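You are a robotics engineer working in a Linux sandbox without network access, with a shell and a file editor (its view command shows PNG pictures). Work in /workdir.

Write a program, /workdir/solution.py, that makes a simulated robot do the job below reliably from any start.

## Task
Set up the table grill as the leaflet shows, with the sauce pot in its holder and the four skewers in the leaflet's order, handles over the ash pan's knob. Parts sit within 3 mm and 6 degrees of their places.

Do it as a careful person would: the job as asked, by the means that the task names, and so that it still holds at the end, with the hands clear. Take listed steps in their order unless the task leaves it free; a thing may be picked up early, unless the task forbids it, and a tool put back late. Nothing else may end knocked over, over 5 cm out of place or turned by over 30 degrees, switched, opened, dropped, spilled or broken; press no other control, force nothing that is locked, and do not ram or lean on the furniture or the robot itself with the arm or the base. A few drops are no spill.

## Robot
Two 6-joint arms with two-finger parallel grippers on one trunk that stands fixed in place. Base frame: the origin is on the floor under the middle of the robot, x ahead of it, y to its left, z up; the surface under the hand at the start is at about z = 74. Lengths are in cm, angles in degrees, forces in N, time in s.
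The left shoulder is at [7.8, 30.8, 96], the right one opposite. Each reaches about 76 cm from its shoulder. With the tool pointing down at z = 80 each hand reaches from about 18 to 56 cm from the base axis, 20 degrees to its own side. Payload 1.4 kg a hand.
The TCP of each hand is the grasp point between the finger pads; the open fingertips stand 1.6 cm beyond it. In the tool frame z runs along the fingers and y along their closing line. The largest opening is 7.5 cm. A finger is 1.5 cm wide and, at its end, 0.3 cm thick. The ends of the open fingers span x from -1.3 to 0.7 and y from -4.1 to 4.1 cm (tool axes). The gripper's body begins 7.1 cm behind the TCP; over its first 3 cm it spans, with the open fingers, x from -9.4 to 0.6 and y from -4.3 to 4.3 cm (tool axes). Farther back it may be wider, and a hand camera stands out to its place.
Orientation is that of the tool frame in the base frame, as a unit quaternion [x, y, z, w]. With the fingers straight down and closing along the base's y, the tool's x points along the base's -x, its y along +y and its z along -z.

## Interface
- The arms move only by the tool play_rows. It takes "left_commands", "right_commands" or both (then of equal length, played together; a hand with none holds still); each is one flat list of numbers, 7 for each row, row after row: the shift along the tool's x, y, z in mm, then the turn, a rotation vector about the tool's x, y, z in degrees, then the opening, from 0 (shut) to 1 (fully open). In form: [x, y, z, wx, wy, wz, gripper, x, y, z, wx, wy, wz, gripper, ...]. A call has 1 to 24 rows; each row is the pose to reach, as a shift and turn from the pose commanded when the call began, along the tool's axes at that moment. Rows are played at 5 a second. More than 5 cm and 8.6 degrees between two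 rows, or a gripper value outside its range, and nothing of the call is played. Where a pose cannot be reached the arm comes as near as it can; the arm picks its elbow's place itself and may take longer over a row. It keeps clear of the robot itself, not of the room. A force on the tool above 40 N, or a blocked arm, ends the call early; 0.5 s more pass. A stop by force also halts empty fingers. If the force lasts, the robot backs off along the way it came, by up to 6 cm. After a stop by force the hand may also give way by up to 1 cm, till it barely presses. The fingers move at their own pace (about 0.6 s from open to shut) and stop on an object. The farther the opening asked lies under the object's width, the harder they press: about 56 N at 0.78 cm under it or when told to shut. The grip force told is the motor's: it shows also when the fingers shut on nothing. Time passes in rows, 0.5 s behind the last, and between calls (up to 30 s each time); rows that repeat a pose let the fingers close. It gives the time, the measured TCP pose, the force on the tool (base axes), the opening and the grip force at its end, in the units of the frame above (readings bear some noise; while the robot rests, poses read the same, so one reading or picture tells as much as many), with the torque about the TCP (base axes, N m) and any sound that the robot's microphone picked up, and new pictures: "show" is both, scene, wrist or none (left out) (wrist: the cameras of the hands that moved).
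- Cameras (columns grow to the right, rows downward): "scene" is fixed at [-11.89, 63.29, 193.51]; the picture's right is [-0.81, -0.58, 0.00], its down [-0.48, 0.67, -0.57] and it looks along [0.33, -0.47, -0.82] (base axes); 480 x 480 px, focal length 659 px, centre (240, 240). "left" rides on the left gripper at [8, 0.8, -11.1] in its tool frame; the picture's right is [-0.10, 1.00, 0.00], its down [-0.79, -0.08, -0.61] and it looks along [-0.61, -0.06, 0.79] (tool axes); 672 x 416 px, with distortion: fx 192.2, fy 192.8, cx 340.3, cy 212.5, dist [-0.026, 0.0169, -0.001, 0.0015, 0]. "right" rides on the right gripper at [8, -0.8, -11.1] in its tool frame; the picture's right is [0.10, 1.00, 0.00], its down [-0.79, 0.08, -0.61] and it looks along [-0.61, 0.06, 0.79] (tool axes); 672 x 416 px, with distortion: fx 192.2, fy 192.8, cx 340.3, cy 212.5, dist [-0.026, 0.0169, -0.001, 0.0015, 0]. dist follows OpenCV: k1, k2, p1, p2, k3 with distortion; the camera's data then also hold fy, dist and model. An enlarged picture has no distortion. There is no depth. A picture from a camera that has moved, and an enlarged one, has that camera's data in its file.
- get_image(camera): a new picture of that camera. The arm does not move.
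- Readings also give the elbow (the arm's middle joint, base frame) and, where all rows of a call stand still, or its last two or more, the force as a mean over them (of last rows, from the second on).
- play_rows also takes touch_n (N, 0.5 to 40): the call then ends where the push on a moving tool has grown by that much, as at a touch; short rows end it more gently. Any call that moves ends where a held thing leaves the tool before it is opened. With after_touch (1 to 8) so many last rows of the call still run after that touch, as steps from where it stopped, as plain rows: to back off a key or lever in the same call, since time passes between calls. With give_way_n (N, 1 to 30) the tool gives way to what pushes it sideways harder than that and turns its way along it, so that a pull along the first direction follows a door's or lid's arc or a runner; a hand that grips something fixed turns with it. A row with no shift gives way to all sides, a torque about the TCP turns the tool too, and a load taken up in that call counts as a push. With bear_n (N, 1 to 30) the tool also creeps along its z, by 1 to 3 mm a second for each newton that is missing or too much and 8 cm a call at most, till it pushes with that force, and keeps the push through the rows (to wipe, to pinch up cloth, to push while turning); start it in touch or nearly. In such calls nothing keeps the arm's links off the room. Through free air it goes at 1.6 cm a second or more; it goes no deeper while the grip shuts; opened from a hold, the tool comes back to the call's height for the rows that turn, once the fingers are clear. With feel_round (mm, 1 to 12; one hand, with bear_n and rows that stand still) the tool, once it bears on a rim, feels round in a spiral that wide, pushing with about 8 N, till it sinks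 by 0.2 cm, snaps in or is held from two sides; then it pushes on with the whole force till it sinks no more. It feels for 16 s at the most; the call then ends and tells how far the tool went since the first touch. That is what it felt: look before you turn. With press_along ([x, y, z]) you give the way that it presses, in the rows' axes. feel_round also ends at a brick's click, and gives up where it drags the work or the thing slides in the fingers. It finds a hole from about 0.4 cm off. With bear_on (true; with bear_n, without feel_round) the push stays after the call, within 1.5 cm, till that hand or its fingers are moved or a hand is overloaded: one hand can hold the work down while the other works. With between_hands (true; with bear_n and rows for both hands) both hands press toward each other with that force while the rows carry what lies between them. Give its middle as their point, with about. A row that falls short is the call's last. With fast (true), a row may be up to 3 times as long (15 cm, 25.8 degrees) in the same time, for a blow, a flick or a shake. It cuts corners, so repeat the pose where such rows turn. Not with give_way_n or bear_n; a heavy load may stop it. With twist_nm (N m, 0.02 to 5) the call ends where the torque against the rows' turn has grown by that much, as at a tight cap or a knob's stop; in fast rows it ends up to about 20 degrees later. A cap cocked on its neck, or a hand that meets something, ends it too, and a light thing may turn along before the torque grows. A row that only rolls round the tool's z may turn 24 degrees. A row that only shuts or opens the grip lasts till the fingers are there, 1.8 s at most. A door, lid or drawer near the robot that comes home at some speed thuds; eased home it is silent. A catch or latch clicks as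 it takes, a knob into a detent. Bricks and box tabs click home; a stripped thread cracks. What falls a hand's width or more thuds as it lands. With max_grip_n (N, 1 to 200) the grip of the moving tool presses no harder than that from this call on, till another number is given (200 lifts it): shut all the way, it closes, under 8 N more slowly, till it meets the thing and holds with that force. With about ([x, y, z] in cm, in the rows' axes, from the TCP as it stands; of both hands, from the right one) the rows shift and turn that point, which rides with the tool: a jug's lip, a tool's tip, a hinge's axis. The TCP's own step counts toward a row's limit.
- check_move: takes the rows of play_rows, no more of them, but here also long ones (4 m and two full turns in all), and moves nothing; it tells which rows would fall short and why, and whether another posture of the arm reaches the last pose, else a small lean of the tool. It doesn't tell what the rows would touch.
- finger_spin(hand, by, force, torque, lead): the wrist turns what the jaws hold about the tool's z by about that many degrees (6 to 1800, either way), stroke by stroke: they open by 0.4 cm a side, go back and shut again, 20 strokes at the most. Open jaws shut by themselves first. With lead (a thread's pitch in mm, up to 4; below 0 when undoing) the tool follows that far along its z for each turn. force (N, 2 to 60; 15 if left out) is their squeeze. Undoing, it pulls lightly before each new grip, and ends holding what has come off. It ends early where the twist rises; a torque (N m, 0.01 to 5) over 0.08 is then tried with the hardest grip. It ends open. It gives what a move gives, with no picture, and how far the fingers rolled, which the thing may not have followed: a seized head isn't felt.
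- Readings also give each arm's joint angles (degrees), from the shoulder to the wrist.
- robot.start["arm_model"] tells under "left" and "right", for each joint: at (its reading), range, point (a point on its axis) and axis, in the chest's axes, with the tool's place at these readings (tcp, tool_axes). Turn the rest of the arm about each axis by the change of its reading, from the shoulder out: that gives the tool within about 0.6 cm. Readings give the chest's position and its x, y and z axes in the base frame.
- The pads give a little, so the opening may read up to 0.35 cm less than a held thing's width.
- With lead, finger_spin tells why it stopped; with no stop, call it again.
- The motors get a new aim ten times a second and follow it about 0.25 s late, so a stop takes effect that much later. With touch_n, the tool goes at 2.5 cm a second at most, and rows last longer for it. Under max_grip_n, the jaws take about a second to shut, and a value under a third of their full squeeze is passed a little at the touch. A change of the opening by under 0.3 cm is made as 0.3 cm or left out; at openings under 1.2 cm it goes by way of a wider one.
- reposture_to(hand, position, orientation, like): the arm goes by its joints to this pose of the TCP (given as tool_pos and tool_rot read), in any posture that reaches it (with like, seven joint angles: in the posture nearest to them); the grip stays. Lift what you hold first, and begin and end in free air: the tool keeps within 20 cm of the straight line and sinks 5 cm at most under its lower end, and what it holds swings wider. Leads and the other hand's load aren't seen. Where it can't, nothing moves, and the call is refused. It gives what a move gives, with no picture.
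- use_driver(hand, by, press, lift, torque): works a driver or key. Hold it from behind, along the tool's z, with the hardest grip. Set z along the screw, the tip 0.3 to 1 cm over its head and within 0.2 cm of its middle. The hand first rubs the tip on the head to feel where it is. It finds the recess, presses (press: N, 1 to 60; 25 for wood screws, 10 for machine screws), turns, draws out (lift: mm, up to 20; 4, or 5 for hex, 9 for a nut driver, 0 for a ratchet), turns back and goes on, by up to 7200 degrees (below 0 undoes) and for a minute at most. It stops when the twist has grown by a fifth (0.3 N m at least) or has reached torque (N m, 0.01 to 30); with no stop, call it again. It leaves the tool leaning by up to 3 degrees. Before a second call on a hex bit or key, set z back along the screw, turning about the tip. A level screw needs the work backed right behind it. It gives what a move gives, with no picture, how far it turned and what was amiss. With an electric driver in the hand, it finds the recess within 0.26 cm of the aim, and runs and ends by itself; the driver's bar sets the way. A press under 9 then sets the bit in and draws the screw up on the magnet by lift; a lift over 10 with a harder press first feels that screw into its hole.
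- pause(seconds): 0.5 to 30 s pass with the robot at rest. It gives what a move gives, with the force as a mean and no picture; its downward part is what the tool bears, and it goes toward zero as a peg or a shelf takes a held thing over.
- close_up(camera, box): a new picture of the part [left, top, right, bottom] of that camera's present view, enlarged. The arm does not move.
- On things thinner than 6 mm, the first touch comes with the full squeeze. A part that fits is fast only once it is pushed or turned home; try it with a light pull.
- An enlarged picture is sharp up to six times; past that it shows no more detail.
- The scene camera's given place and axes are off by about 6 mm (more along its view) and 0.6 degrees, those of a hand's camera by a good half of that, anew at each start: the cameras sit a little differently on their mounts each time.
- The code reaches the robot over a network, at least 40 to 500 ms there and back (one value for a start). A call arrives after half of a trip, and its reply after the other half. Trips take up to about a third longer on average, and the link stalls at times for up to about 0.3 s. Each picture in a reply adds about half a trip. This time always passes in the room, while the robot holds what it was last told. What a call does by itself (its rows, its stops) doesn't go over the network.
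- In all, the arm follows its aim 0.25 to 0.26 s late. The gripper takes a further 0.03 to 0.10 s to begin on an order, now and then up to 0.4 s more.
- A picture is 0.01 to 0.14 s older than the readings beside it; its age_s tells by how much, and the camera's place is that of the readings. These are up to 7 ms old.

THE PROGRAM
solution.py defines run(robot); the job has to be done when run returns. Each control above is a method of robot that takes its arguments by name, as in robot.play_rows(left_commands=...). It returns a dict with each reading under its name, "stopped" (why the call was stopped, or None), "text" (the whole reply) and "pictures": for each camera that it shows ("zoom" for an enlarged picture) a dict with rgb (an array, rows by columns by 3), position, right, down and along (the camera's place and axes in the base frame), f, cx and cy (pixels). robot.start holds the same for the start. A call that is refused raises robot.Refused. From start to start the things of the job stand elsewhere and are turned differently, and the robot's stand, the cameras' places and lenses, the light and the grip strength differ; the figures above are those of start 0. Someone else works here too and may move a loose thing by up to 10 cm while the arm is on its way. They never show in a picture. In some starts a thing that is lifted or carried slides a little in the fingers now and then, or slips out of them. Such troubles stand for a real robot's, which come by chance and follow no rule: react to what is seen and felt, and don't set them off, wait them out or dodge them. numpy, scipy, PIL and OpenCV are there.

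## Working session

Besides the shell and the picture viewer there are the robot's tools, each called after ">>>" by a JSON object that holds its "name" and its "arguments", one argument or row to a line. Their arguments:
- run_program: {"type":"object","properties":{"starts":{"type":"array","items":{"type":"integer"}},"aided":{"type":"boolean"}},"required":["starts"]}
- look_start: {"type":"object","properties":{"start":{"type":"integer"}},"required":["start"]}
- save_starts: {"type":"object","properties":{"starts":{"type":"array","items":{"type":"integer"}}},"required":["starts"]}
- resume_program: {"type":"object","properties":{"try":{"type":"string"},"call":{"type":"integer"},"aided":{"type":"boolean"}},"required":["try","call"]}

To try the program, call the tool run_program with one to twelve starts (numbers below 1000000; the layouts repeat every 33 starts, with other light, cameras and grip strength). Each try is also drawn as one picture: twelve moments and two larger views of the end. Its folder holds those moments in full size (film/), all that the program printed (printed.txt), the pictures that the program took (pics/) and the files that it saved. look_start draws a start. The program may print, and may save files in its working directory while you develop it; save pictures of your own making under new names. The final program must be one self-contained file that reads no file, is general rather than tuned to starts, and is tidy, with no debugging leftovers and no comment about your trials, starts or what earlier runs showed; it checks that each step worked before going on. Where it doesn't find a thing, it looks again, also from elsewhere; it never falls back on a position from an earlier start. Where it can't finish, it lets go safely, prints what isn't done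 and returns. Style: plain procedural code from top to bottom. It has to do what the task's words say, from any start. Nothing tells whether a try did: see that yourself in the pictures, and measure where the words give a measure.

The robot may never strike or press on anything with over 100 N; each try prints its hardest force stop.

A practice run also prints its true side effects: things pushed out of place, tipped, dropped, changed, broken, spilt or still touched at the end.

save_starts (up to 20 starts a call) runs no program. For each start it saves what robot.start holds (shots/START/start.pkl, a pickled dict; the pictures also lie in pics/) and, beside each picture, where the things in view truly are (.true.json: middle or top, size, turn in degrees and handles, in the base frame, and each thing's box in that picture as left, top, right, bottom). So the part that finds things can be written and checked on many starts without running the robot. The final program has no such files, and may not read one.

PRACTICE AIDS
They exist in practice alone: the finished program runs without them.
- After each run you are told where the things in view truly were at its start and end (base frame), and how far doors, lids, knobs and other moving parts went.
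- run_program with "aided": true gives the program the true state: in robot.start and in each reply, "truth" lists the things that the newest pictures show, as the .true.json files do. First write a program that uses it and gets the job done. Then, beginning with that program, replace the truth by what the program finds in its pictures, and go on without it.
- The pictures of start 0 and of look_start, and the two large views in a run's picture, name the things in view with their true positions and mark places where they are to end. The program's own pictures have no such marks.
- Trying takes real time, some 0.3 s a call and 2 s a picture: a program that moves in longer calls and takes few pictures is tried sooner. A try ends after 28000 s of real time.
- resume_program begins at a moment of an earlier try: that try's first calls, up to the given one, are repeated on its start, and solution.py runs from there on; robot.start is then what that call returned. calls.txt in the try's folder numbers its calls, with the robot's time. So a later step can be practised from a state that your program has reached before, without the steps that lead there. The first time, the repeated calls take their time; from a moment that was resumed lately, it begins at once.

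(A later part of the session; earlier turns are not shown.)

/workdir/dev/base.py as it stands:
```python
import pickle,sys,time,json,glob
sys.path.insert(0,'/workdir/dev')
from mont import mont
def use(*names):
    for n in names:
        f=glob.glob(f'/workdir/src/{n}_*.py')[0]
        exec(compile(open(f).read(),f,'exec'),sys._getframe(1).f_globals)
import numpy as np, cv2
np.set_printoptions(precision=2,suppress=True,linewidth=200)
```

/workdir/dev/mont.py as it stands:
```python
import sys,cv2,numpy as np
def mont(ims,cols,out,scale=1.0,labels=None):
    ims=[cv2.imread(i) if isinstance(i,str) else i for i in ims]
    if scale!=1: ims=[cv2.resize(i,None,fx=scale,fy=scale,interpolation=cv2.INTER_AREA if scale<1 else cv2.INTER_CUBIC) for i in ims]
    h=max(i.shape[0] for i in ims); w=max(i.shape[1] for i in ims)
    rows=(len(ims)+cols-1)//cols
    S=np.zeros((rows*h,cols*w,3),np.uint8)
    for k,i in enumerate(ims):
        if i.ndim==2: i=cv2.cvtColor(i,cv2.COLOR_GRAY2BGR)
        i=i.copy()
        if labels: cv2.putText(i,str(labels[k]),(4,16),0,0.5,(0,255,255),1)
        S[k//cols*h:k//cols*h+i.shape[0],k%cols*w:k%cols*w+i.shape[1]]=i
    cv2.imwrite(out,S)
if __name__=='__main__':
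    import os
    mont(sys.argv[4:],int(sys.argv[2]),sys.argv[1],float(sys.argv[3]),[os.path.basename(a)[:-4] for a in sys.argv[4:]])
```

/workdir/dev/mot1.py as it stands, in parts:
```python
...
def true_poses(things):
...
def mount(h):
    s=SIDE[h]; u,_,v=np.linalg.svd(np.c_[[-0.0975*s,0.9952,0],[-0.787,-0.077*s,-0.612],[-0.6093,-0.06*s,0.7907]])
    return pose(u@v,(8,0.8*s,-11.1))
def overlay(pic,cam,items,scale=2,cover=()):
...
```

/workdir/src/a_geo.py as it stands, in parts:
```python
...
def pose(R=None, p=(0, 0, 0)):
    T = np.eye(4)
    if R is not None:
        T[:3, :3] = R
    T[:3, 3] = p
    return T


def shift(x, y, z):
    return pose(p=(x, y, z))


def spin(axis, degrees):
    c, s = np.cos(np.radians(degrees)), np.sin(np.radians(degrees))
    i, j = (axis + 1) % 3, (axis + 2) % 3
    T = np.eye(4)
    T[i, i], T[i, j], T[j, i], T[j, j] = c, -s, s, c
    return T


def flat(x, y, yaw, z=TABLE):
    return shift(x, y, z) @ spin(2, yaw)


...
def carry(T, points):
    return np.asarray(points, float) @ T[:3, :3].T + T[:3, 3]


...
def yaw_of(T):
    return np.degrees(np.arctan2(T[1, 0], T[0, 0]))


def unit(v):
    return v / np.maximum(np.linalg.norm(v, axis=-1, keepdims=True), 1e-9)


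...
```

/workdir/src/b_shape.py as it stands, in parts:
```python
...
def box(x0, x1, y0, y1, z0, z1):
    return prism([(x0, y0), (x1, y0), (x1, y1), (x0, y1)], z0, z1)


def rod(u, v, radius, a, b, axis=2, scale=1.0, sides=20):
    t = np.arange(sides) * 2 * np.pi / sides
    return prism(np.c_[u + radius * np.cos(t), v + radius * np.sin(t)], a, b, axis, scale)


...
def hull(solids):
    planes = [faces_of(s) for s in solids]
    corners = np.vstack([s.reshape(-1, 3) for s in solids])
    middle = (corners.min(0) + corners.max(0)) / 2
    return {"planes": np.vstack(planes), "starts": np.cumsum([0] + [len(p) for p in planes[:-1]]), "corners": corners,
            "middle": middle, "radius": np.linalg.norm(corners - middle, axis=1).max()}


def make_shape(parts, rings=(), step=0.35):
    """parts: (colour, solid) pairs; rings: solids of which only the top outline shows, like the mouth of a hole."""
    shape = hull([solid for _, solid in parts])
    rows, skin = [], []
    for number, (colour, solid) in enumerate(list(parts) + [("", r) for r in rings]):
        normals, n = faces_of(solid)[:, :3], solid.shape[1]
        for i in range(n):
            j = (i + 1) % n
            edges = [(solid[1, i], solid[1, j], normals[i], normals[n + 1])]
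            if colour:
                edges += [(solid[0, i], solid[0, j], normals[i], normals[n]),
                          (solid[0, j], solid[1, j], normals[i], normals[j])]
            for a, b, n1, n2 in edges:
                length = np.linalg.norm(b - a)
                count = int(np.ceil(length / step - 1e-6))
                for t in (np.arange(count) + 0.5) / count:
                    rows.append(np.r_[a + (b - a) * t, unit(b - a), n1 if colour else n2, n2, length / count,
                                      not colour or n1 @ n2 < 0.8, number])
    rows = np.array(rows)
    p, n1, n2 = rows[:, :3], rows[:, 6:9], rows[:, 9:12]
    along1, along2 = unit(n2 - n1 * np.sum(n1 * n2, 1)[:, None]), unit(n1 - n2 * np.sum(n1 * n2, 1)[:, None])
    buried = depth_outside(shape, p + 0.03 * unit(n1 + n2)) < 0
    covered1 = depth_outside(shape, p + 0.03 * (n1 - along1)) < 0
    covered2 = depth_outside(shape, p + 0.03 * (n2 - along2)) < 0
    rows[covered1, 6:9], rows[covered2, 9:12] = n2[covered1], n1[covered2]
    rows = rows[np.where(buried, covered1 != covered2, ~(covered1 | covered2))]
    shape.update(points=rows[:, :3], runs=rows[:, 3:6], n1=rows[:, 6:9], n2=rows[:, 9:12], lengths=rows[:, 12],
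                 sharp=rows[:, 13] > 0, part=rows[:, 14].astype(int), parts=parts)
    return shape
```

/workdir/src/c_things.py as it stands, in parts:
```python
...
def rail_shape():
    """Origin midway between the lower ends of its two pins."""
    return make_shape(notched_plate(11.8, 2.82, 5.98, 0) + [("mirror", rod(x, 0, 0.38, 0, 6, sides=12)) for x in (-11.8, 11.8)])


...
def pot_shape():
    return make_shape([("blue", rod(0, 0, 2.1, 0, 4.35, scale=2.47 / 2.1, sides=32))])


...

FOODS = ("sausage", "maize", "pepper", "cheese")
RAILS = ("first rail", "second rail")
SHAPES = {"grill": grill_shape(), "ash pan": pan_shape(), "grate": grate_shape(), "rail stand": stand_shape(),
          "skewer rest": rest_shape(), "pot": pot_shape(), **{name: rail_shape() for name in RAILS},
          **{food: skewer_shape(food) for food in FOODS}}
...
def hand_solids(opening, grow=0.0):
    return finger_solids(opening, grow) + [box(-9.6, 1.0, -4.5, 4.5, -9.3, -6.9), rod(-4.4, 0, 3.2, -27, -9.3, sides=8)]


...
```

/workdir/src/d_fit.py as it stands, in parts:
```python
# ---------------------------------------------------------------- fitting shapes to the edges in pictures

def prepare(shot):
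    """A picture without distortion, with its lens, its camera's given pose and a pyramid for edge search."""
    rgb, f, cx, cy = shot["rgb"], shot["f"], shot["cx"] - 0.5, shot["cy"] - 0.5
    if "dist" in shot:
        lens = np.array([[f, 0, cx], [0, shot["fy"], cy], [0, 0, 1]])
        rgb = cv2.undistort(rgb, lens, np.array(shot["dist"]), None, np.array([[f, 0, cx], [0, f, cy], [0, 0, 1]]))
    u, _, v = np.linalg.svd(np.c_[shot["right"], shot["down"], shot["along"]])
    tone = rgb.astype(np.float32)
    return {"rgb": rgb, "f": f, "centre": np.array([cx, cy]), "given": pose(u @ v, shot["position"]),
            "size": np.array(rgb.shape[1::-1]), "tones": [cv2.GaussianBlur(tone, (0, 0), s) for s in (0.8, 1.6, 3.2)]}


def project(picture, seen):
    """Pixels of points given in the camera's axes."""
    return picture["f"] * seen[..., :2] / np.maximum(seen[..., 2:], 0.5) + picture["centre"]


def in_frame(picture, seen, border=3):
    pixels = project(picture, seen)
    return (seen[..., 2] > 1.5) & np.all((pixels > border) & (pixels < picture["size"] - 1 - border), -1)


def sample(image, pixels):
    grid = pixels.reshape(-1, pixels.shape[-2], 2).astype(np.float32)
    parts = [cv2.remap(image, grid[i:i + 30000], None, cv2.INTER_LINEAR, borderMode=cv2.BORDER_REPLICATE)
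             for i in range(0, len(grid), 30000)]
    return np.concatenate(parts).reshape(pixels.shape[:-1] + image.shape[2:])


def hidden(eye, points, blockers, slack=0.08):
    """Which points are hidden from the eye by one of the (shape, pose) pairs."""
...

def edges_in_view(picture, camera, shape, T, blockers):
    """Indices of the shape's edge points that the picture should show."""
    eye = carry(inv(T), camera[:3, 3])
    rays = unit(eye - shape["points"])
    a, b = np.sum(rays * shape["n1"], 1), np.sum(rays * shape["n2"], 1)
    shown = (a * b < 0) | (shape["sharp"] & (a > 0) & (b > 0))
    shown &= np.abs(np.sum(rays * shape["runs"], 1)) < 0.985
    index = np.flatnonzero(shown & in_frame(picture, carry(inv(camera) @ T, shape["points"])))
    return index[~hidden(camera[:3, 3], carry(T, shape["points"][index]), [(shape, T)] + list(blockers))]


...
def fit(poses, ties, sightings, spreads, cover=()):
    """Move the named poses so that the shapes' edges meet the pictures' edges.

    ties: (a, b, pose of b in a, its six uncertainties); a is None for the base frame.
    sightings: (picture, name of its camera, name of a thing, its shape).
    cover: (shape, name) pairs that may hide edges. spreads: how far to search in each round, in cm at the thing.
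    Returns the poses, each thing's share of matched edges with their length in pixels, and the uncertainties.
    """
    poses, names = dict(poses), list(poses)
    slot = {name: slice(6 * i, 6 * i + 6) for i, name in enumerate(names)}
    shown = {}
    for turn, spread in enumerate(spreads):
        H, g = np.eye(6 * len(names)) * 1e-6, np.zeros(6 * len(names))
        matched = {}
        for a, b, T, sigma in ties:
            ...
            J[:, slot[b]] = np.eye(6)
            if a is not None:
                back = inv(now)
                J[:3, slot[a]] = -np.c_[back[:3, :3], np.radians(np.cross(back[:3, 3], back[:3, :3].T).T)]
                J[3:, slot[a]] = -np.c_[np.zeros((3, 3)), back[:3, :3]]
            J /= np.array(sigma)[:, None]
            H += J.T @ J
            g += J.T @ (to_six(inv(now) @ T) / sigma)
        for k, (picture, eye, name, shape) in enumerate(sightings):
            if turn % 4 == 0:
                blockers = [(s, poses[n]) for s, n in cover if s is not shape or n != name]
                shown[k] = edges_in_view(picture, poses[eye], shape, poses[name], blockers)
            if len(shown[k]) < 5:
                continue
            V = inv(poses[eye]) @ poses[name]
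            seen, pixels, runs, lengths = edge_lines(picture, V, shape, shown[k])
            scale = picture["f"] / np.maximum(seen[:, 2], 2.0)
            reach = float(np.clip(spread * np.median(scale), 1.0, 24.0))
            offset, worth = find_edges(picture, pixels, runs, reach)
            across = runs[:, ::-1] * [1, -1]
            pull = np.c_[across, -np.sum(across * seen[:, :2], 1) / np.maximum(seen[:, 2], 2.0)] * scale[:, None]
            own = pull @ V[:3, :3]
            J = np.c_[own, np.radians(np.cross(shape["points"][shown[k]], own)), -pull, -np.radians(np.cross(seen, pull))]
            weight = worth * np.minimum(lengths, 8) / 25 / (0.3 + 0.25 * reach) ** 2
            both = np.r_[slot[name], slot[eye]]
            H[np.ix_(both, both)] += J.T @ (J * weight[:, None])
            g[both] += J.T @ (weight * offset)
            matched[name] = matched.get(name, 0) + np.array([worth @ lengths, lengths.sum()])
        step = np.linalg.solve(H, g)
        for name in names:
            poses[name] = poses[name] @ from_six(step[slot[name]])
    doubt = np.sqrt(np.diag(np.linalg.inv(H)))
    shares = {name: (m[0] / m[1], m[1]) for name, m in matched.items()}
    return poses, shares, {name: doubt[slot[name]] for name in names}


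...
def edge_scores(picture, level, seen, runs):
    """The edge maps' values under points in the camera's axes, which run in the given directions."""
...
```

View /workdir/view/a.png

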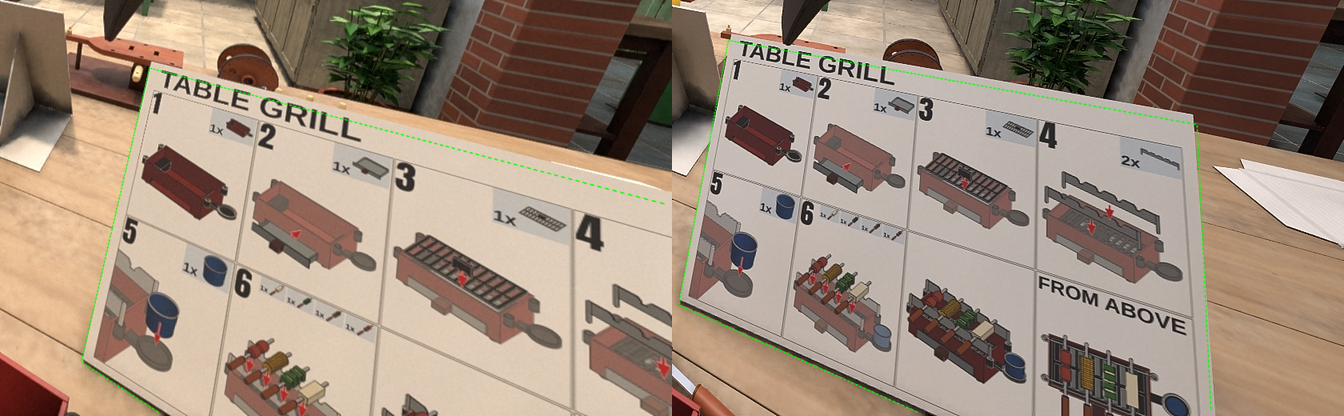

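```bash
cd /workdir && python3 - <<'EOF'
p='src/d_fit.py'; t=open(p).read()
t=t.replace('''def prepare(shot):
    """A picture without distortion, with its lens, its camera's given pose and a pyramid for edge search."""''','''def given_pose(shot):
    u, _, v = np.linalg.svd(np.c_[shot["right"], shot["down"], shot["along"]])
    return pose(u @ v, shot["position"])


def prepare(shot, mount):
    """A picture without distortion, with its lens, its camera's pose on the tool and a pyramid for edge search."""''')
t=t.replace('''    u, _, v = np.linalg.svd(np.c_[shot["right"], shot["down"], shot["along"]])
    tone =''','''    tone =''')
t=t.replace('''"given": pose(u @ v, shot["position"]),
            "size": np.array(rgb.shape[1::-1]), "tones"''','''"mount": mount, "size": np.array(rgb.shape[1::-1]),
            "tones"''')
t=t.replace("sightings: (picture, name of its camera, name of a thing, its shape).","sightings: (picture, name of the tool that took it, name of a thing, its shape).")
t=t.replace('''            if turn % 4 == 0:
''','''            camera = poses[eye] @ picture["mount"]
            if turn % 4 == 0:
''')
t=t.replace("edges_in_view(picture, poses[eye], shape,","edges_in_view(picture, camera, shape,").replace("V = inv(poses[eye]) @ poses[name]","V = inv(camera) @ poses[name]")
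t=t.replace('''            own = pull @ V[:3, :3]
            J = np.c_[own, np.radians(np.cross(shape["points"][shown[k]], own)), -pull, -np.radians(np.cross(seen, pull))]
''','''            own, back = pull @ V[:3, :3], -pull @ picture["mount"][:3, :3].T
            J = np.c_[own, np.radians(np.cross(shape["points"][shown[k]], own)),
                      back, np.radians(np.cross(carry(picture["mount"], seen), back))]
''')
t=t.replace('''    doubt = np.sqrt(np.diag(np.linalg.inv(H)))
    shares = {name: (m[0] / m[1], m[1]) for name, m in matched.items()}
    return poses, shares, {name: doubt[slot[name]] for name in names}
''','''    return poses, {name: (m[0] / m[1], m[1]) for name, m in matched.items()}
''').replace("Returns the poses, each thing's share of matched edges with their length in pixels, and the uncertainties.","Returns the poses, and for each thing the share of its edges that are matched and their length in pixels.")
t=t.replace('''        for k, (picture, eye, name, shape) in enumerate(sightings):
''','''        for k, (picture, eye, name, shape) in enumerate(sightings):
''')
t=t.rstrip()+'''


# Mean and spread of brightness, red over green and green over blue (logarithms), against the table's wood.
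COLOURS = {"red": (-0.9, 0.65, -0.05, 0.55, 0.22, 0.12), "steel": (0.0, -0.19, -0.21, 0.45, 0.07, 0.08),
           "brown": (-0.85, 0.14, -0.08, 0.4, 0.07, 0.07), "black": (-1.0, -0.06, -0.13, 0.35, 0.07, 0.08),
           "blue": (-1.0, -0.5, -0.6, 0.4, 0.25, 0.17), "handle": (-0.38, 0.32, 0.06, 0.3, 0.08, 0.08),
           "yellow": (-0.05, 0.05, 0.7, 0.4, 0.12, 0.28), "cream": (0.25, -0.13, -0.12, 0.3, 0.07, 0.08),
           "green": (-0.8, -0.48, 0.38, 0.55, 0.18, 0.22), "paper": (0.05, -0.09, -0.16, 0.3, 0.06, 0.06),
           "wood": (-0.15, 0.0, 0.0, 0.35, 0.045, 0.055)}


def tints(rgb):
    return np.log(rgb + 8) @ np.array([[1 / 3, 1, 0], [1 / 3, -1, 1], [1 / 3, 0, -1]], np.float32)


def likeness(tint, colour):
    model = np.array(COLOURS[colour], np.float32)
    return np.exp(-0.5 * np.sum(((tint - model[:3]) / model[3:]) ** 2, -1))


def colour_maps(picture, wood):
    """For each colour, how surely each pixel has it, at half the picture's size and with a blank border."""
    if "colours" not in picture:
        tint = tints(picture["tones"][0][::2, ::2]) - wood
        like = np.array([likeness(tint, colour) for colour in COLOURS])
        picture["colours"] = np.pad(like / (like + like[-1] + 0.03), ((0, 0), (1, 1), (1, 1)))
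    return picture["colours"]


def colour_scores(picture, maps, seen, colours):
    cells = np.clip(project(picture, seen) / 2 + 1.5, 0, np.array(maps.shape[:0:-1]) - 1).astype(int)
    return maps[colours, cells[..., 1], cells[..., 0]]
'''
open(p,'w').write(t)

p='src/c_things.py'; t=open(p).read()
t=t.replace('''FOODS = (''','''BOARD = shift(0, -9.65, 0) @ spin(0, -28)


def leaflet_shape():
    """Origin under the middle of its easel; the board faces -y, and BOARD is the frame of its printed face."""
    return make_shape([("paper", carry(BOARD, box(-21, 21, 0, 0.3, 0, 29.7)))], step=0.8)


FOODS = (''')
t=t.replace('''"pot": pot_shape(), **{name''','''"pot": pot_shape(), "leaflet": leaflet_shape(), **{name''')
t=t.replace('''+ [("mirror", rod(x, 0, 0.38, 0, 6, sides=12)) for x in (-11.8, 11.8)])''','''+ [("mirror", solid) for x in (-11.8, 11.8) for solid in
                      (rod(x, 0, 0.38, 0.4, 6, sides=12), rod(x, 0, 0.38, 0.4, 0, scale=0.5, sides=12))])''')
open(p,'w').write(t)
EOF
cat > src/f_see.py <<'EOF'
# ---------------------------------------------------------------- what is known of the things, and how views improve it
#
# job.on[name] is what carries a thing: None for the table, another thing or a hand; job.place[name] is its pose on that.
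# A view holds the pictures that a hand took from one pose, with the pose that the tool is thought to have had.

def where(job, name):
    carrier = job.on[name]
    if carrier is None:
        return job.place[name]
    return (tool_pose(job, carrier) if carrier in SIDE else where(job, carrier)) @ job.place[name]


def put(job, name, carrier, place):
    job.on[name], job.place[name] = carrier, place


def with_load(job, name):
    """A thing and all that it carries."""
    return [name] + [n for other in job.on if job.on[other] == name for n in with_load(job, other)]


def blockers_of(job, view, leave=()):
    return [(view["cover"], view["tool"])] + [(SHAPES[n], where(job, n)) for n in job.place if n not in leave]


def slack_of(job, name):
    """How far a thing may lie from where it is thought to be: along, then about, its own axes."""
    if job.on[name] in SIDE:
        return (0.4, 0.4, 0.4, 4, 4, 4)
    if name in FOODS:
        return (0.3, 0.5, 0.1, 1, 3, 2) if job.on[name] else (0.5, 0.5, 0.2, 2, 5, 3)
    if name in RAILS or job.on[name]:
        return (0.2, 0.2, 0.1, 1.5, 0.5, 1)
    return (0.5, 0.5, 0.02, 0.05, 0.05, 0.05 if name == "pot" else 2)


def match(job, views, names, spreads, start=None, slack=None):
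    """Fit the views' tools and the named things to the pictures; start and slack give other first guesses and ties."""
    poses = {name: where(job, name) for name in job.place}
    poses.update({k: view["tool"] for k, view in enumerate(views)})
    hands = {view["hand"]: k for k, view in enumerate(views)}
    ties = [(None, k, view["guess"], view["slack"]) for k, view in enumerate(views)]
    for name, carrier in job.on.items():
        sigma = (slack or {}).get(name, slack_of(job, name))
        if carrier in SIDE and carrier not in hands:
            ties.append((None, name, poses[name], sigma))
        else:
            ties.append((hands.get(carrier, carrier), name, job.place[name], sigma))
    sightings = [(picture, k, name, SHAPES[name]) for k, view in enumerate(views) for picture in view["pictures"] for name in names]
    cover = [(view["cover"], k) for k, view in enumerate(views)] + [(SHAPES[name], name) for name in job.place]
    return fit({**poses, **(start or {})}, ties, sightings, spreads, cover)


def adopt(job, views, poses, names):
    hands = {view["hand"]: k for k, view in enumerate(views)}
    for k, view in enumerate(views):
        view["tool"] = poses[k]
    for name in names:
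        carrier = hands.get(job.on[name], job.on[name])
        if carrier not in SIDE:
            job.place[name] = poses[name] if carrier is None else inv(poses[carrier]) @ poses[name]


def specks_of(name, count):
    """Points spread through the coloured parts of a thing, and the numbers of their colours."""
    rng = np.random.default_rng(0)
    parts = [(list(COLOURS).index(colour), solid.reshape(-1, 3)) for colour, solid in SHAPES[name]["parts"] if colour in COLOURS]
    parts = parts or [(list(COLOURS).index("brown"), solid.reshape(-1, 3)) for _, solid in SHAPES[name]["parts"]]
    areas = np.array([np.prod(np.sort(np.ptp(corners, axis=0))[1:]) for _, corners in parts])
    chosen = [parts[k] for k in np.searchsorted(np.cumsum(areas), (np.arange(count) + 0.5) / count * areas.sum())]
    points = [rng.dirichlet(np.full(len(corners), 1.5 / len(corners))) @ corners for _, corners in chosen]
    return np.array(points), np.array([colour for colour, _ in chosen])


def colour_share(job, views, name, T):
    """The share of the thing's visible surface that has its colours in the pictures."""
    points, colours = specks_of(name, 150)
    points, total, count = carry(T, points), 0.0, 1.0
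    for view in views:
        camera = view["tool"] @ view["pictures"][0]["mount"]
        clear = ~hidden(camera[:3, 3], points, blockers_of(job, view, [name]))
        seen = carry(inv(camera), points)
        for picture in view["pictures"]:
            shown = clear & in_frame(picture, seen)
            total += colour_scores(picture, colour_maps(picture, job.wood[view["hand"]]), seen[shown], colours[shown]).sum()
            count += shown.sum()
    return total / count


def in_camera(camera, poses, points, directions=False):
    V = (inv(camera) @ poses).astype(np.float32)
    return points.astype(np.float32) @ V[:, :3, :3].transpose(0, 2, 1) + (0 if directions else V[:, None, :3, 3])


def flats(xs, ys, yaws, z=TABLE):
    """All poses with these places and turns."""
    x, y, yaw = (a.ravel() for a in np.meshgrid(xs, ys, np.radians(yaws), indexing="ij"))
    T = np.tile(shift(0, 0, z), (len(x), 1, 1))
    T[:, 0, 0], T[:, 0, 1], T[:, 1, 0], T[:, 1, 1], T[:, 0, 3], T[:, 1, 3] = np.cos(yaw), -np.sin(yaw), np.sin(yaw), np.cos(yaw), x, y
    return T


def best_apart(poses, scores, count, distance, angle):
    """The best poses, leaving out those that are close to a better one."""
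    chosen, scores = [], scores.copy()
    for _ in range(min(count, len(poses))):
        T = poses[scores.argmax()]
        chosen.append(T)
        alike = np.einsum("nij,ij->n", poses[:, :3, :3], T[:3, :3]) > 1 + 2 * np.cos(np.radians(angle))
        scores[alike & (np.linalg.norm(poses[:, :3, 3] - T[:3, 3], axis=1) < distance)] = -np.inf
    return chosen


def colour_votes(job, views, name, poses, count):
    """For each pose of a thing, how well the pictures' colours agree where nothing known is in the way."""
    points, colours = specks_of(name, count)
    votes = np.zeros(len(poses))
    for view in views:
        for picture in view["pictures"]:
            camera = view["tool"] @ picture["mount"]
            maps = colour_maps(picture, job.wood[view["hand"]])
            if ("open", name) not in picture:
                u, v = np.meshgrid(np.linspace(0, picture["size"][0], 84), np.linspace(0, picture["size"][1], 52))
                rays = np.c_[(np.c_[u.ravel(), v.ravel()] - picture["centre"]) / picture["f"], np.ones(u.size)] @ camera[:3, :3].T
                far = (camera[2, 3] - TABLE - 5) / np.maximum(-rays[:, 2], 0.2)
                shut = hidden(camera[:3, 3], camera[:3, 3] + rays * far[:, None], blockers_of(job, view, with_load(job, name)))
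                picture["open", name] = np.pad(cv2.resize(1 - shut.reshape(u.shape).astype(np.float32), np.array(maps.shape[:0:-1]) - 2), 1)
            maps = (maps - 0.2) * picture["open", name]
            for i in range(0, len(poses), 20000):
                votes[i:i + 20000] += colour_scores(picture, maps, in_camera(camera, poses[i:i + 20000], points), colours).mean(1)
    return votes


def edge_votes(job, views, name, poses, level):
    """For poses of a thing that lie close together, how well its edges meet those of the pictures."""
    shape, votes = SHAPES[name], np.zeros(len(poses))
    for view in views:
        camera = view["tool"] @ view["pictures"][0]["mount"]
        blockers = blockers_of(job, view, [name])
        shown = [edges_in_view(picture, camera, shape, poses[len(poses) // 2], blockers) for picture in view["pictures"]]
        stride = 1 + sum(map(len, shown)) // 150
        for picture, index in zip(view["pictures"], shown):
            index = index[::stride]
            seen, runs = in_camera(camera, poses, shape["points"][index]), in_camera(camera, poses, shape["runs"][index], True)
            votes += edge_scores(picture, level, seen, runs) @ shape["lengths"][index] * stride / shape["outline"]
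    return votes


def nudged(T, reach, turn, count=7):
    """Poses round T that are shifted along the table and turned about the upright."""
    steps = np.linspace(-1, 1, count)
    return shift(*T[:3, 3]) @ flats(steps * reach, steps * reach, steps * turn, 0) @ pose(T[:3, :3])


def candidates(job, views, name, seeds, depths=(0,)):
    """The likeliest poses of a thing near the seeds; depths are shifts along the line of sight to try as well."""
    votes = colour_votes(job, views, name, seeds, 16)
    seeds = seeds[np.argsort(-votes)[:4000]]
    eye = (views[0]["tool"] @ views[0]["pictures"][0]["mount"])[:3, 3]
    found = []
    for seed in best_apart(seeds, colour_votes(job, views, name, seeds, 100), 12, 3.0, 25):
        tried = []
        for depth in depths:
            T = shift(*unit(seed[:3, 3] - eye) * depth) @ seed
            for reach, turn, level in ((2.4, 12, 2), (0.8, 4, 1)):
                poses = nudged(T, reach, turn)
                votes = 2 * edge_votes(job, views, name, poses, level) + colour_votes(job, views, name, poses, 60)
                T = poses[votes.argmax()]
            tried.append((votes.max(), T))
        found.append(max(tried, key=lambda pair: pair[0]))
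    return best_apart(np.array([T for _, T in found]), np.array([vote for vote, _ in found]), 3, 1.0, 8)
EOF
python3 - <<'EOF'
p='/workdir/src/b_shape.py'; t=open(p).read()
t=t.replace('''part=rows[:, 14].astype(int), parts=parts)''','''parts=parts, outline=rows[:, 12] @ np.maximum(rows[:, 13], 0.15) / 2)''')
t=t.replace("for number, (colour, solid) in enumerate(list(parts) + [(\"\", r) for r in rings]):","for colour, solid in list(parts) + [(\"\", r) for r in rings]:").replace("not colour or n1 @ n2 < 0.8, number])","not colour or n1 @ n2 < 0.8])").replace("rows, skin = [], []","rows = []")
open(p,'w').write(t)
EOF
```

```text
(no output)
```

```bash
cd /workdir && cat >> src/f_see.py <<'EOF'


def locate(job, views, name, seeds, depths=(0,)):
    """The best pose of a thing near the seeds with the views' tools that go with it, or None if nothing there is like it."""
    best, known = None, (dict(job.on), dict(job.place))
    load = with_load(job, name)
    for T in candidates(job, views, name, seeds, depths):
        put(job, name, None, pose(T[:3, :3], [*T[:2, 3], seeds[np.linalg.norm(seeds[:, :3, 3] - T[:3, 3], axis=1).argmin(), 2, 3]]))
        start = {n: T @ inv(job.place[name]) @ where(job, n) for n in load}
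        poses, shares = match(job, views, [name], (0.8, 0.8, 0.6, 0.5, 0.4, 0.3, 0.2, 0.2), start)
        share, length = shares.get(name, (0, 0))
        colour = colour_share(job, [{**view, "tool": poses[k]} for k, view in enumerate(views)], name, poses[name])
        TRACE('  locate', name, 'share %.2f colour %.2f length %d' % (share, colour, length), poses[name][:3, 3], '%.0f' % yaw_of(poses[name]))
        if share > 0.35 and colour > 0.25 and length > 60 and (best is None or share + 0.5 * colour > best[0]):
            best = share + 0.5 * colour, poses
    job.on, job.place = known
    return best and best[1]


def steadied(views):
    return [{**view, "guess": view["tool"], "slack": (0.2, 0.2, 0.2, 0.5, 0.5, 0.5)} for view in views]


def table_seeds(name, near=None):
    """Poses in which a thing may stand or lie on the table, anywhere or near a known place."""
    xs, ys = np.arange(20, 90, 1.5), np.arange(-84, 66, 1.5)
    if near is not None:
        xs, ys = xs[np.abs(xs - near[0, 3]) < 16], ys[np.abs(ys - near[1, 3]) < 16]
    if name == "leaflet":
        return flats(np.arange(54, 100, 2.0), np.arange(-70, 40, 2.0), np.arange(-135, -44, 9))
    yaws = [0] if name == "pot" else np.arange(0, 180 if name in ("grate", "rail stand", "skewer rest") else 360, 15)
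    return flats(xs, ys, yaws, TABLE + (1.4 if name in FOODS else 0))


def anchor(job, view):
    """Correct a hand's first view by the grill, which tells how the camera stands to the table and to the other hand's."""
    known = job.place.get("grill")
    poses = locate(job, [view], "grill", table_seeds("grill", known), (-6, -3, 0, 3, 6))
    if poses is None:
        return False
    if known is None:
        put(job, "grill", None, poses["grill"])
    same = min((job.place["grill"] @ spin(2, a) for a in (0, 180)), key=lambda T: gap(T, poses["grill"])[1])
    view["tool"] = same @ inv(poses["grill"]) @ poses[0]
    return gap(same, poses["grill"])[1] < 20


def improve(job, views, spreads=(0.5, 0.4, 0.3, 0.2)):
    names = [name for name in job.place if name not in job.lost]
    adopt(job, views, match(job, views, names, spreads)[0], names)


SLOTS = (-7.2, -2.4, 2.4, 7.2)


def enter(job, views, name):
    """Search the views for a thing, in its rack first if it has one, and enter it among the known things."""
    rack = "rail stand" if name in RAILS else "skewer rest" if name in FOODS else None
    trials = [] if name in RAILS else [(None, table_seeds(name))]
    if rack in job.place:
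        seats = [shift(0, y, 0.4) for y in (-2.2, 2.2)] if name in RAILS else \
            [spin(2, a) @ shift(x, 0, 3.3) for x in SLOTS for a in (0, 180)]
        taken = [job.place[n][:3, 3] for n in job.on if job.on[n] == rack and n != name]
        seats = [T for T in seats if all(np.linalg.norm(T[:3, 3] - p) > 2 for p in taken)]
        trials.insert(0, (rack, where(job, rack) @ np.array(seats)))
    for carrier, seeds in trials:
        poses = locate(job, steadied(views), name, seeds)
        if poses is not None:
            put(job, name, carrier, poses[name] if carrier is None else inv(where(job, carrier)) @ poses[name])
            job.lost.discard(name)
            improve(job, views)
            return True
    return False


def learn_wood(job, view):
    """The table's colour as this hand's camera shows it."""
    points, found = flats(np.arange(34, 64, 1.0), np.arange(-60, 20, 1.0), [0])[:, :3, 3], []
    for picture in view["pictures"]:
        seen = carry(inv(view["tool"] @ picture["mount"]), points)
        pixels = project(picture, seen[in_frame(picture, seen)])
        found += list(tints(sample(picture["tones"][0], pixels[None]))[0]) if len(pixels) else []
    found = np.array(found)
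    middle = np.median(found, 0)
    for width in (2.0, 1.5, 1.0, 1.0):
        middle = np.median(found[np.all(np.abs(found - middle) < width * np.array([0.3, 0.05, 0.05]), 1)], 0)
    job.wood[view["hand"]] = middle
EOF
cat > dev/det.py <<'EOF'
from base import *
from types import SimpleNamespace
use('a','b','c','d','e','f')
from mot1 import true_poses,mount,overlay
VERB=[]
def TRACE(*a): VERB.append(' '.join(map(str,a)))
def load(s):
    L=pickle.load(open(f'/workdir/runs/012_start{s}/log.pkl','rb')); T={}
    for tr in [L['start']['truth']]+[v[4] for v in L['views']]:
        for t in tr: T[(t['name'],tuple(t['centre']))]=t
    W=true_poses(T.values())
    for t in T.values():
        if t['name']=='leaflet': W['leaflet']=flat(*t['centre'][:2],t['yaw'])
    views=[]
    for h,r,full,pics,tr in L['views']:
        tool=given_pose(full)@inv(mount(h))
        views.append({'hand':h,'tool':tool,'guess':tool,'slack':(.7,.7,.7,3,3,3),'cover':hull(hand_solids(7.5,0.3)),'pictures':[prepare(p,mount(h)) for p in pics[:2]]})
    return views,W
def test(s):
    t0=time.time();views,W=load(s);views=views[:2];VERB.clear()
    job=SimpleNamespace(on={},place={},wood={},lost=set())
    for v in views: learn_wood(job,v)
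    views=[v for v in views if anchor(job,v)]; improve(job,views)
    for n in ['ash pan','skewer rest','rail stand','grate','pot','leaflet',*RAILS,*FOODS]: enter(job,views,n)
    o=f'{s} views {len(views)} t {time.time()-t0:.0f} '
    X=W['grill']@inv(where(job,'grill')); o+='frame %.1f %.1f '%gap(W['grill'],where(job,'grill'))
    for n in SHAPES:
        if n not in job.place: o+=f' NO {n};'
        elif n in W:
            c=[gap(X@where(job,n),W[m]@spin(2,a)) for m in (RAILS if n in RAILS else [n]) for a in ((0,180) if n in ('grate','rail stand','skewer rest',*RAILS) else (0,))]
            d,a=min(c,key=lambda g:g[0]+g[1]/5)
            if d>0.8 or (a>3 and n!='pot'): o+=f' {n} {d:.1f} {a:.0f};'
    open(f'/workdir/view/det{s}.txt','w').write('\n'.join(VERB)+'\n')
    mont([overlay(p,v['tool']@p['mount'],[(SHAPES[n],where(job,n)) for n in job.place],1,[(v['cover'],v['tool'])])[::-1,::-1] for v in views for p in v['pictures'][::-1]],2,f'/workdir/view/det{s}.png')
    return o
if __name__=='__main__':
    from multiprocessing import Pool
    cv2.setNumThreads(1)
    with Pool(2) as p:
        for o in p.imap(test,[int(a) for a in sys.argv[1:]] or [1,3,5,9,11,12,13,14,15,19,20,23]): print(o,flush=True)
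EOF
cd dev && export OMP_NUM_THREADS=1 OPENBLAS_NUM_THREADS=1 && time python3 det.py
```

```text
1 views 2 t 13 frame 0.3 179.9  ash pan 42.6 0; NO grate; rail stand 78.9 2; skewer rest 9.0 80; pot 24.4 81; NO leaflet; first rail 73.7 4; second rail 78.6 2; sausage 5.8 90; maize 75.0 177; pepper 88.9 178; NO cheese;
3 views 2 t 12 frame 0.4 0.1  ash pan 12.2 180; NO grate; NO skewer rest; NO leaflet; first rail 0.7 4; sausage 8.3 178; maize 3.0 180; pepper 2.5 2; NO cheese;
5 views 2 t 15 frame 0.5 0.8  NO grate; skewer rest 81.3 65; leaflet 11.5 51; first rail 0.6 8; second rail 1.6 2; sausage 36.8 109; maize 2.2 7; pepper 2.0 5; NO cheese;
9 views 1 t 10 frame 7.6 86.9  ash pan 35.4 85; NO grate; rail stand 62.2 84; skewer rest 60.6 69; pot 28.6 4; first rail 60.9 88; second rail 61.1 86; sausage 26.2 159; maize 44.6 81; pepper 56.8 76; NO cheese;
11 views 1 t 6 frame 70.2 99.8  NO ash pan; NO grate; rail stand 109.3 56; NO pot; NO leaflet; first rail 111.8 54; NO second rail; sausage 129.1 97; maize 124.1 98; pepper 137.4 98; cheese 124.1 99;
12 views 2 t 10 frame 0.6 0.5  NO grate; first rail 0.5 4; second rail 2.0 10; sausage 0.3 3; maize 19.1 178; cheese 0.4 176;
13 views 2 t 10 frame 0.3 0.7  NO grate; NO leaflet; first rail 2.7 11; second rail 2.0 4; maize 15.6 30; pepper 0.5 4;
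14 views 1 t 9 frame 41.1 18.7  NO ash pan; NO grate; rail stand 53.8 18; skewer rest 115.9 52; pot 39.7 10; first rail 50.7 8; second rail 51.7 32; sausage 40.3 28; maize 26.7 63; pepper 48.6 23; NO cheese;
15 views 2 t 15 frame 0.2 0.6  NO grate; skewer rest 80.9 55; leaflet 70.6 8; NO second rail; sausage 39.2 98; NO maize; pepper 2.1 5; cheese 68.8 60;
19 views 2 t 14 frame 0.0 179.4  ash pan 27.9 180; NO grate; rail stand 89.4 1; skewer rest 24.4 80; pot 37.4 16; NO leaflet; first rail 89.6 3; second rail 87.6 15; NO sausage; maize 53.0 178; pepper 66.4 177; NO cheese;
20 views 2 t 13 frame 1.0 1.7  NO grate; rail stand 3.1 5; skewer rest 71.3 3; second rail 0.9 4; NO sausage; maize 2.0 7; pepper 2.2 4; NO cheese;
23 views 2 t 11 frame 0.1 0.3  NO grate; NO leaflet; NO second rail; sausage 0.2 4; maize 21.9 55; NO cheese;
real	1m13.727s
user	2m18.952s
sys	0m1.445s
```

```bash
cd /workdir && cat view/det13.txt | cut -c1-90; grep grill view/det{1,9,11,14,19}.txt | cut -c6-100
```

```text
  locate grill share 0.56 colour 0.60 length 1812 [47.26 -8.56 74.  ] -163
  locate grill share 0.58 colour 0.77 length 845 [ 47.36 -17.81  74.  ] -68
  locate grill share 0.89 colour 0.72 length 1080 [47.3  -9.35 74.  ] 17
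  locate grill share 0.78 colour 0.77 length 1420 [43.72 -9.11 74.  ] 15
  locate grill share 0.59 colour 0.75 length 1979 [44.18 -9.15 74.  ] -166
  locate grill share 0.46 colour 0.75 length 2031 [43.37 -5.09 74.  ] -154
  locate ash pan share 0.72 colour 0.63 length 2827 [37.32 15.17 74.  ] -99
  locate ash pan share 0.29 colour 0.59 length 3234 [41.78 19.01 74.  ] -176
  locate ash pan share 0.36 colour 0.73 length 2388 [44.32  8.25 74.  ] -7
  locate skewer rest share 0.62 colour 0.43 length 1539 [ 50.84 -46.1   74.  ] 98
  locate skewer rest share 0.25 colour 0.40 length 2295 [ 47.   -48.58  74.  ] 71
  locate skewer rest share 0.24 colour 0.39 length 2466 [ 47.3  -45.53  74.  ] 42
  locate rail stand share 0.77 colour 0.81 length 564 [57.22 34.99 74.  ] -11
  locate rail stand share 0.82 colour 0.79 length 566 [57.28 34.84 74.  ] 168
  locate rail stand share 0.76 colour 0.82 length 562 [57.3  36.24 74.  ] -8
  locate grate share 0.13 colour 0.61 length 12981 [ 23.71 -30.02  74.01] 89
  locate grate share 0.11 colour 0.57 length 10986 [ 28.97 -38.48  74.  ] 89
  locate grate share 0.12 colour 0.62 length 9870 [ 29.   -42.08  74.  ] 89
  locate pot share 0.85 colour 0.86 length 561 [ 38.87 -28.69  74.  ] -16
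  locate pot share 0.85 colour 0.85 length 559 [ 38.86 -28.68  74.  ] 9
  locate pot share 0.29 colour 0.70 length 275 [41.36 62.36 74.  ] 15
  locate leaflet share 0.35 colour 0.34 length 605 [55.08 41.22 74.  ] -81
  locate leaflet share 0.20 colour 0.30 length 765 [53.17 39.12 74.  ] -89
  locate leaflet share 0.30 colour 0.48 length 554 [55.85 35.6  74.  ] -81
  locate first rail share 0.45 colour 0.70 length 407 [54.69 33.85 74.41] 180
  locate first rail share 0.26 colour 0.78 length 307 [55.31 35.47 74.42] 173
  locate second rail share 0.42 colour 0.43 length 371 [54.87 32.54 74.4 ] 178
  locate second rail share 0.40 colour 0.78 length 185 [55.54 36.6  74.42] 173
  locate sausage share 0.74 colour 0.83 length 418 [ 51.14 -48.7   77.28] -82
  locate sausage share 0.73 colour 0.44 length 446 [ 50.22 -43.88  77.32] -84
  locate sausage share 0.56 colour 0.82 length 420 [ 51.21 -49.85  77.33] -86
  locate maize share 0.75 colour 0.53 length 463 [ 50.26 -43.89  77.27] -84
  locate maize share 0.65 colour 0.31 length 415 [ 51.83 -53.53  77.26] -82
  locate maize share 0.73 colour 0.55 length 461 [ 50.14 -43.06  77.34] -82
  locate pepper share 0.67 colour 0.80 length 662 [ 51.9  -53.56  77.23] -81
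  locate pepper share 0.67 colour 0.75 length 477 [ 51.63 -53.37  77.31] 98
  locate pepper share 0.69 colour 0.53 length 241 [ 50.23 -43.    77.31] -82
  locate cheese share 0.78 colour 0.61 length 264 [ 50.16 -43.06  77.37] -82
  locate cheese share 0.31 colour 0.11 length 33 [ 52.89 -40.72  77.31] 110
det1.txt:  locate grill share 0.53 colour 0.71 length 2163 [43.98 -8.17 74.  ] -174
det1.txt:  locate grill share 0.47 colour 0.60 length 1793 [ 42.74 -19.04  74.  ] -84
det1.txt:  locate grill share 0.38 colour 0.52 length 1858 [ 41.01 -16.44  74.  ] -71
det1.txt:  locate grill share 0.75 colour 0.77 length 1209 [46.87 -7.76 74.  ] 10
det1.txt:  locate grill share 0.54 colour 0.74 length 1702 [46.88 -7.67 74.  ] -172
det1.txt:  locate grill share 0.53 colour 0.72 length 1710 [46.33 -6.8  74.  ] -169
det9.txt:  locate grill share 0.30 colour 0.54 length 2071 [ 41.49 -23.9   74.  ] -100
det9.txt:  locate grill share 0.33 colour 0.50 length 2139 [ 40.15 -19.68  74.  ] -98
det9.txt:  locate grill share 0.40 colour 0.56 length 2058 [ 42.15 -22.47  74.  ] -108
det9.txt:  locate grill share 0.84 colour 0.72 length 1432 [ 48.08 -15.84  74.  ] -17
det9.txt:  locate grill share 0.57 colour 0.68 length 1824 [ 47.02 -16.53  74.  ] 163
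det9.txt:  locate grill share 0.29 colour 0.43 length 2527 [ 42.89 -12.99  74.  ] -106
det11.txt:  locate grill share 0.21 colour 0.20 length 2676 [39.66 24.84 74.  ] -2
det11.txt:  locate grill share 0.23 colour 0.40 length 668 [ 51.13 -20.78  74.  ] 107
det11.txt:  locate grill share 0.26 colour 0.45 length 650 [ 50.14 -19.13  74.  ] 105
det11.txt:  locate grill share 0.39 colour 0.47 length 1127 [32.01 47.28 74.  ] -101
det11.txt:  locate grill share 0.31 colour 0.27 length 855 [ 56.02 -59.87  74.  ] 109
det11.txt:  locate grill share 0.35 colour 0.33 length 632 [ 61.4  -59.25  74.  ] 141
det14.txt:  locate grill share 0.30 colour 0.32 length 1726 [ 45.72 -37.7   74.  ] 159
det14.txt:  locate grill share 0.39 colour 0.30 length 1202 [ 34.98 -48.35  74.  ] 108
det14.txt:  locate grill share 0.44 colour 0.25 length 1227 [ 40.74 -38.14  74.  ] -90
det14.txt:  locate grill share 0.24 colour 0.34 length 2893 [ 43.76 -43.57  74.  ] -173
det14.txt:  locate grill share 0.34 colour 0.29 length 2223 [ 47.84 -42.74  74.  ] -170
det14.txt:  locate grill share 0.20 colour 0.37 length 3314 [ 40.55 -42.22  74.  ] -155
det19.txt:  locate grill share 0.49 colour 0.73 length 2059 [47.27  1.21 74.  ] -179
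det19.txt:  locate grill share 0.57 colour 0.72 length 2159 [44.41  4.11 74.  ] -180
det19.txt:  locate grill share 0.43 colour 0.60 length 2034 [43.22 -4.44 74.  ] -86
det19.txt:  locate grill share 0.59 colour 0.81 length 2101 [44.43  5.26 74.  ] -176
det19.txt:  locate grill share 0.82 colour 0.81 length 1691 [44.23  5.21 74.  ] 5
det19.txt:  locate grill share 0.31 colour 0.51 length 2804 [39.32  4.03 74.  ] -87
```

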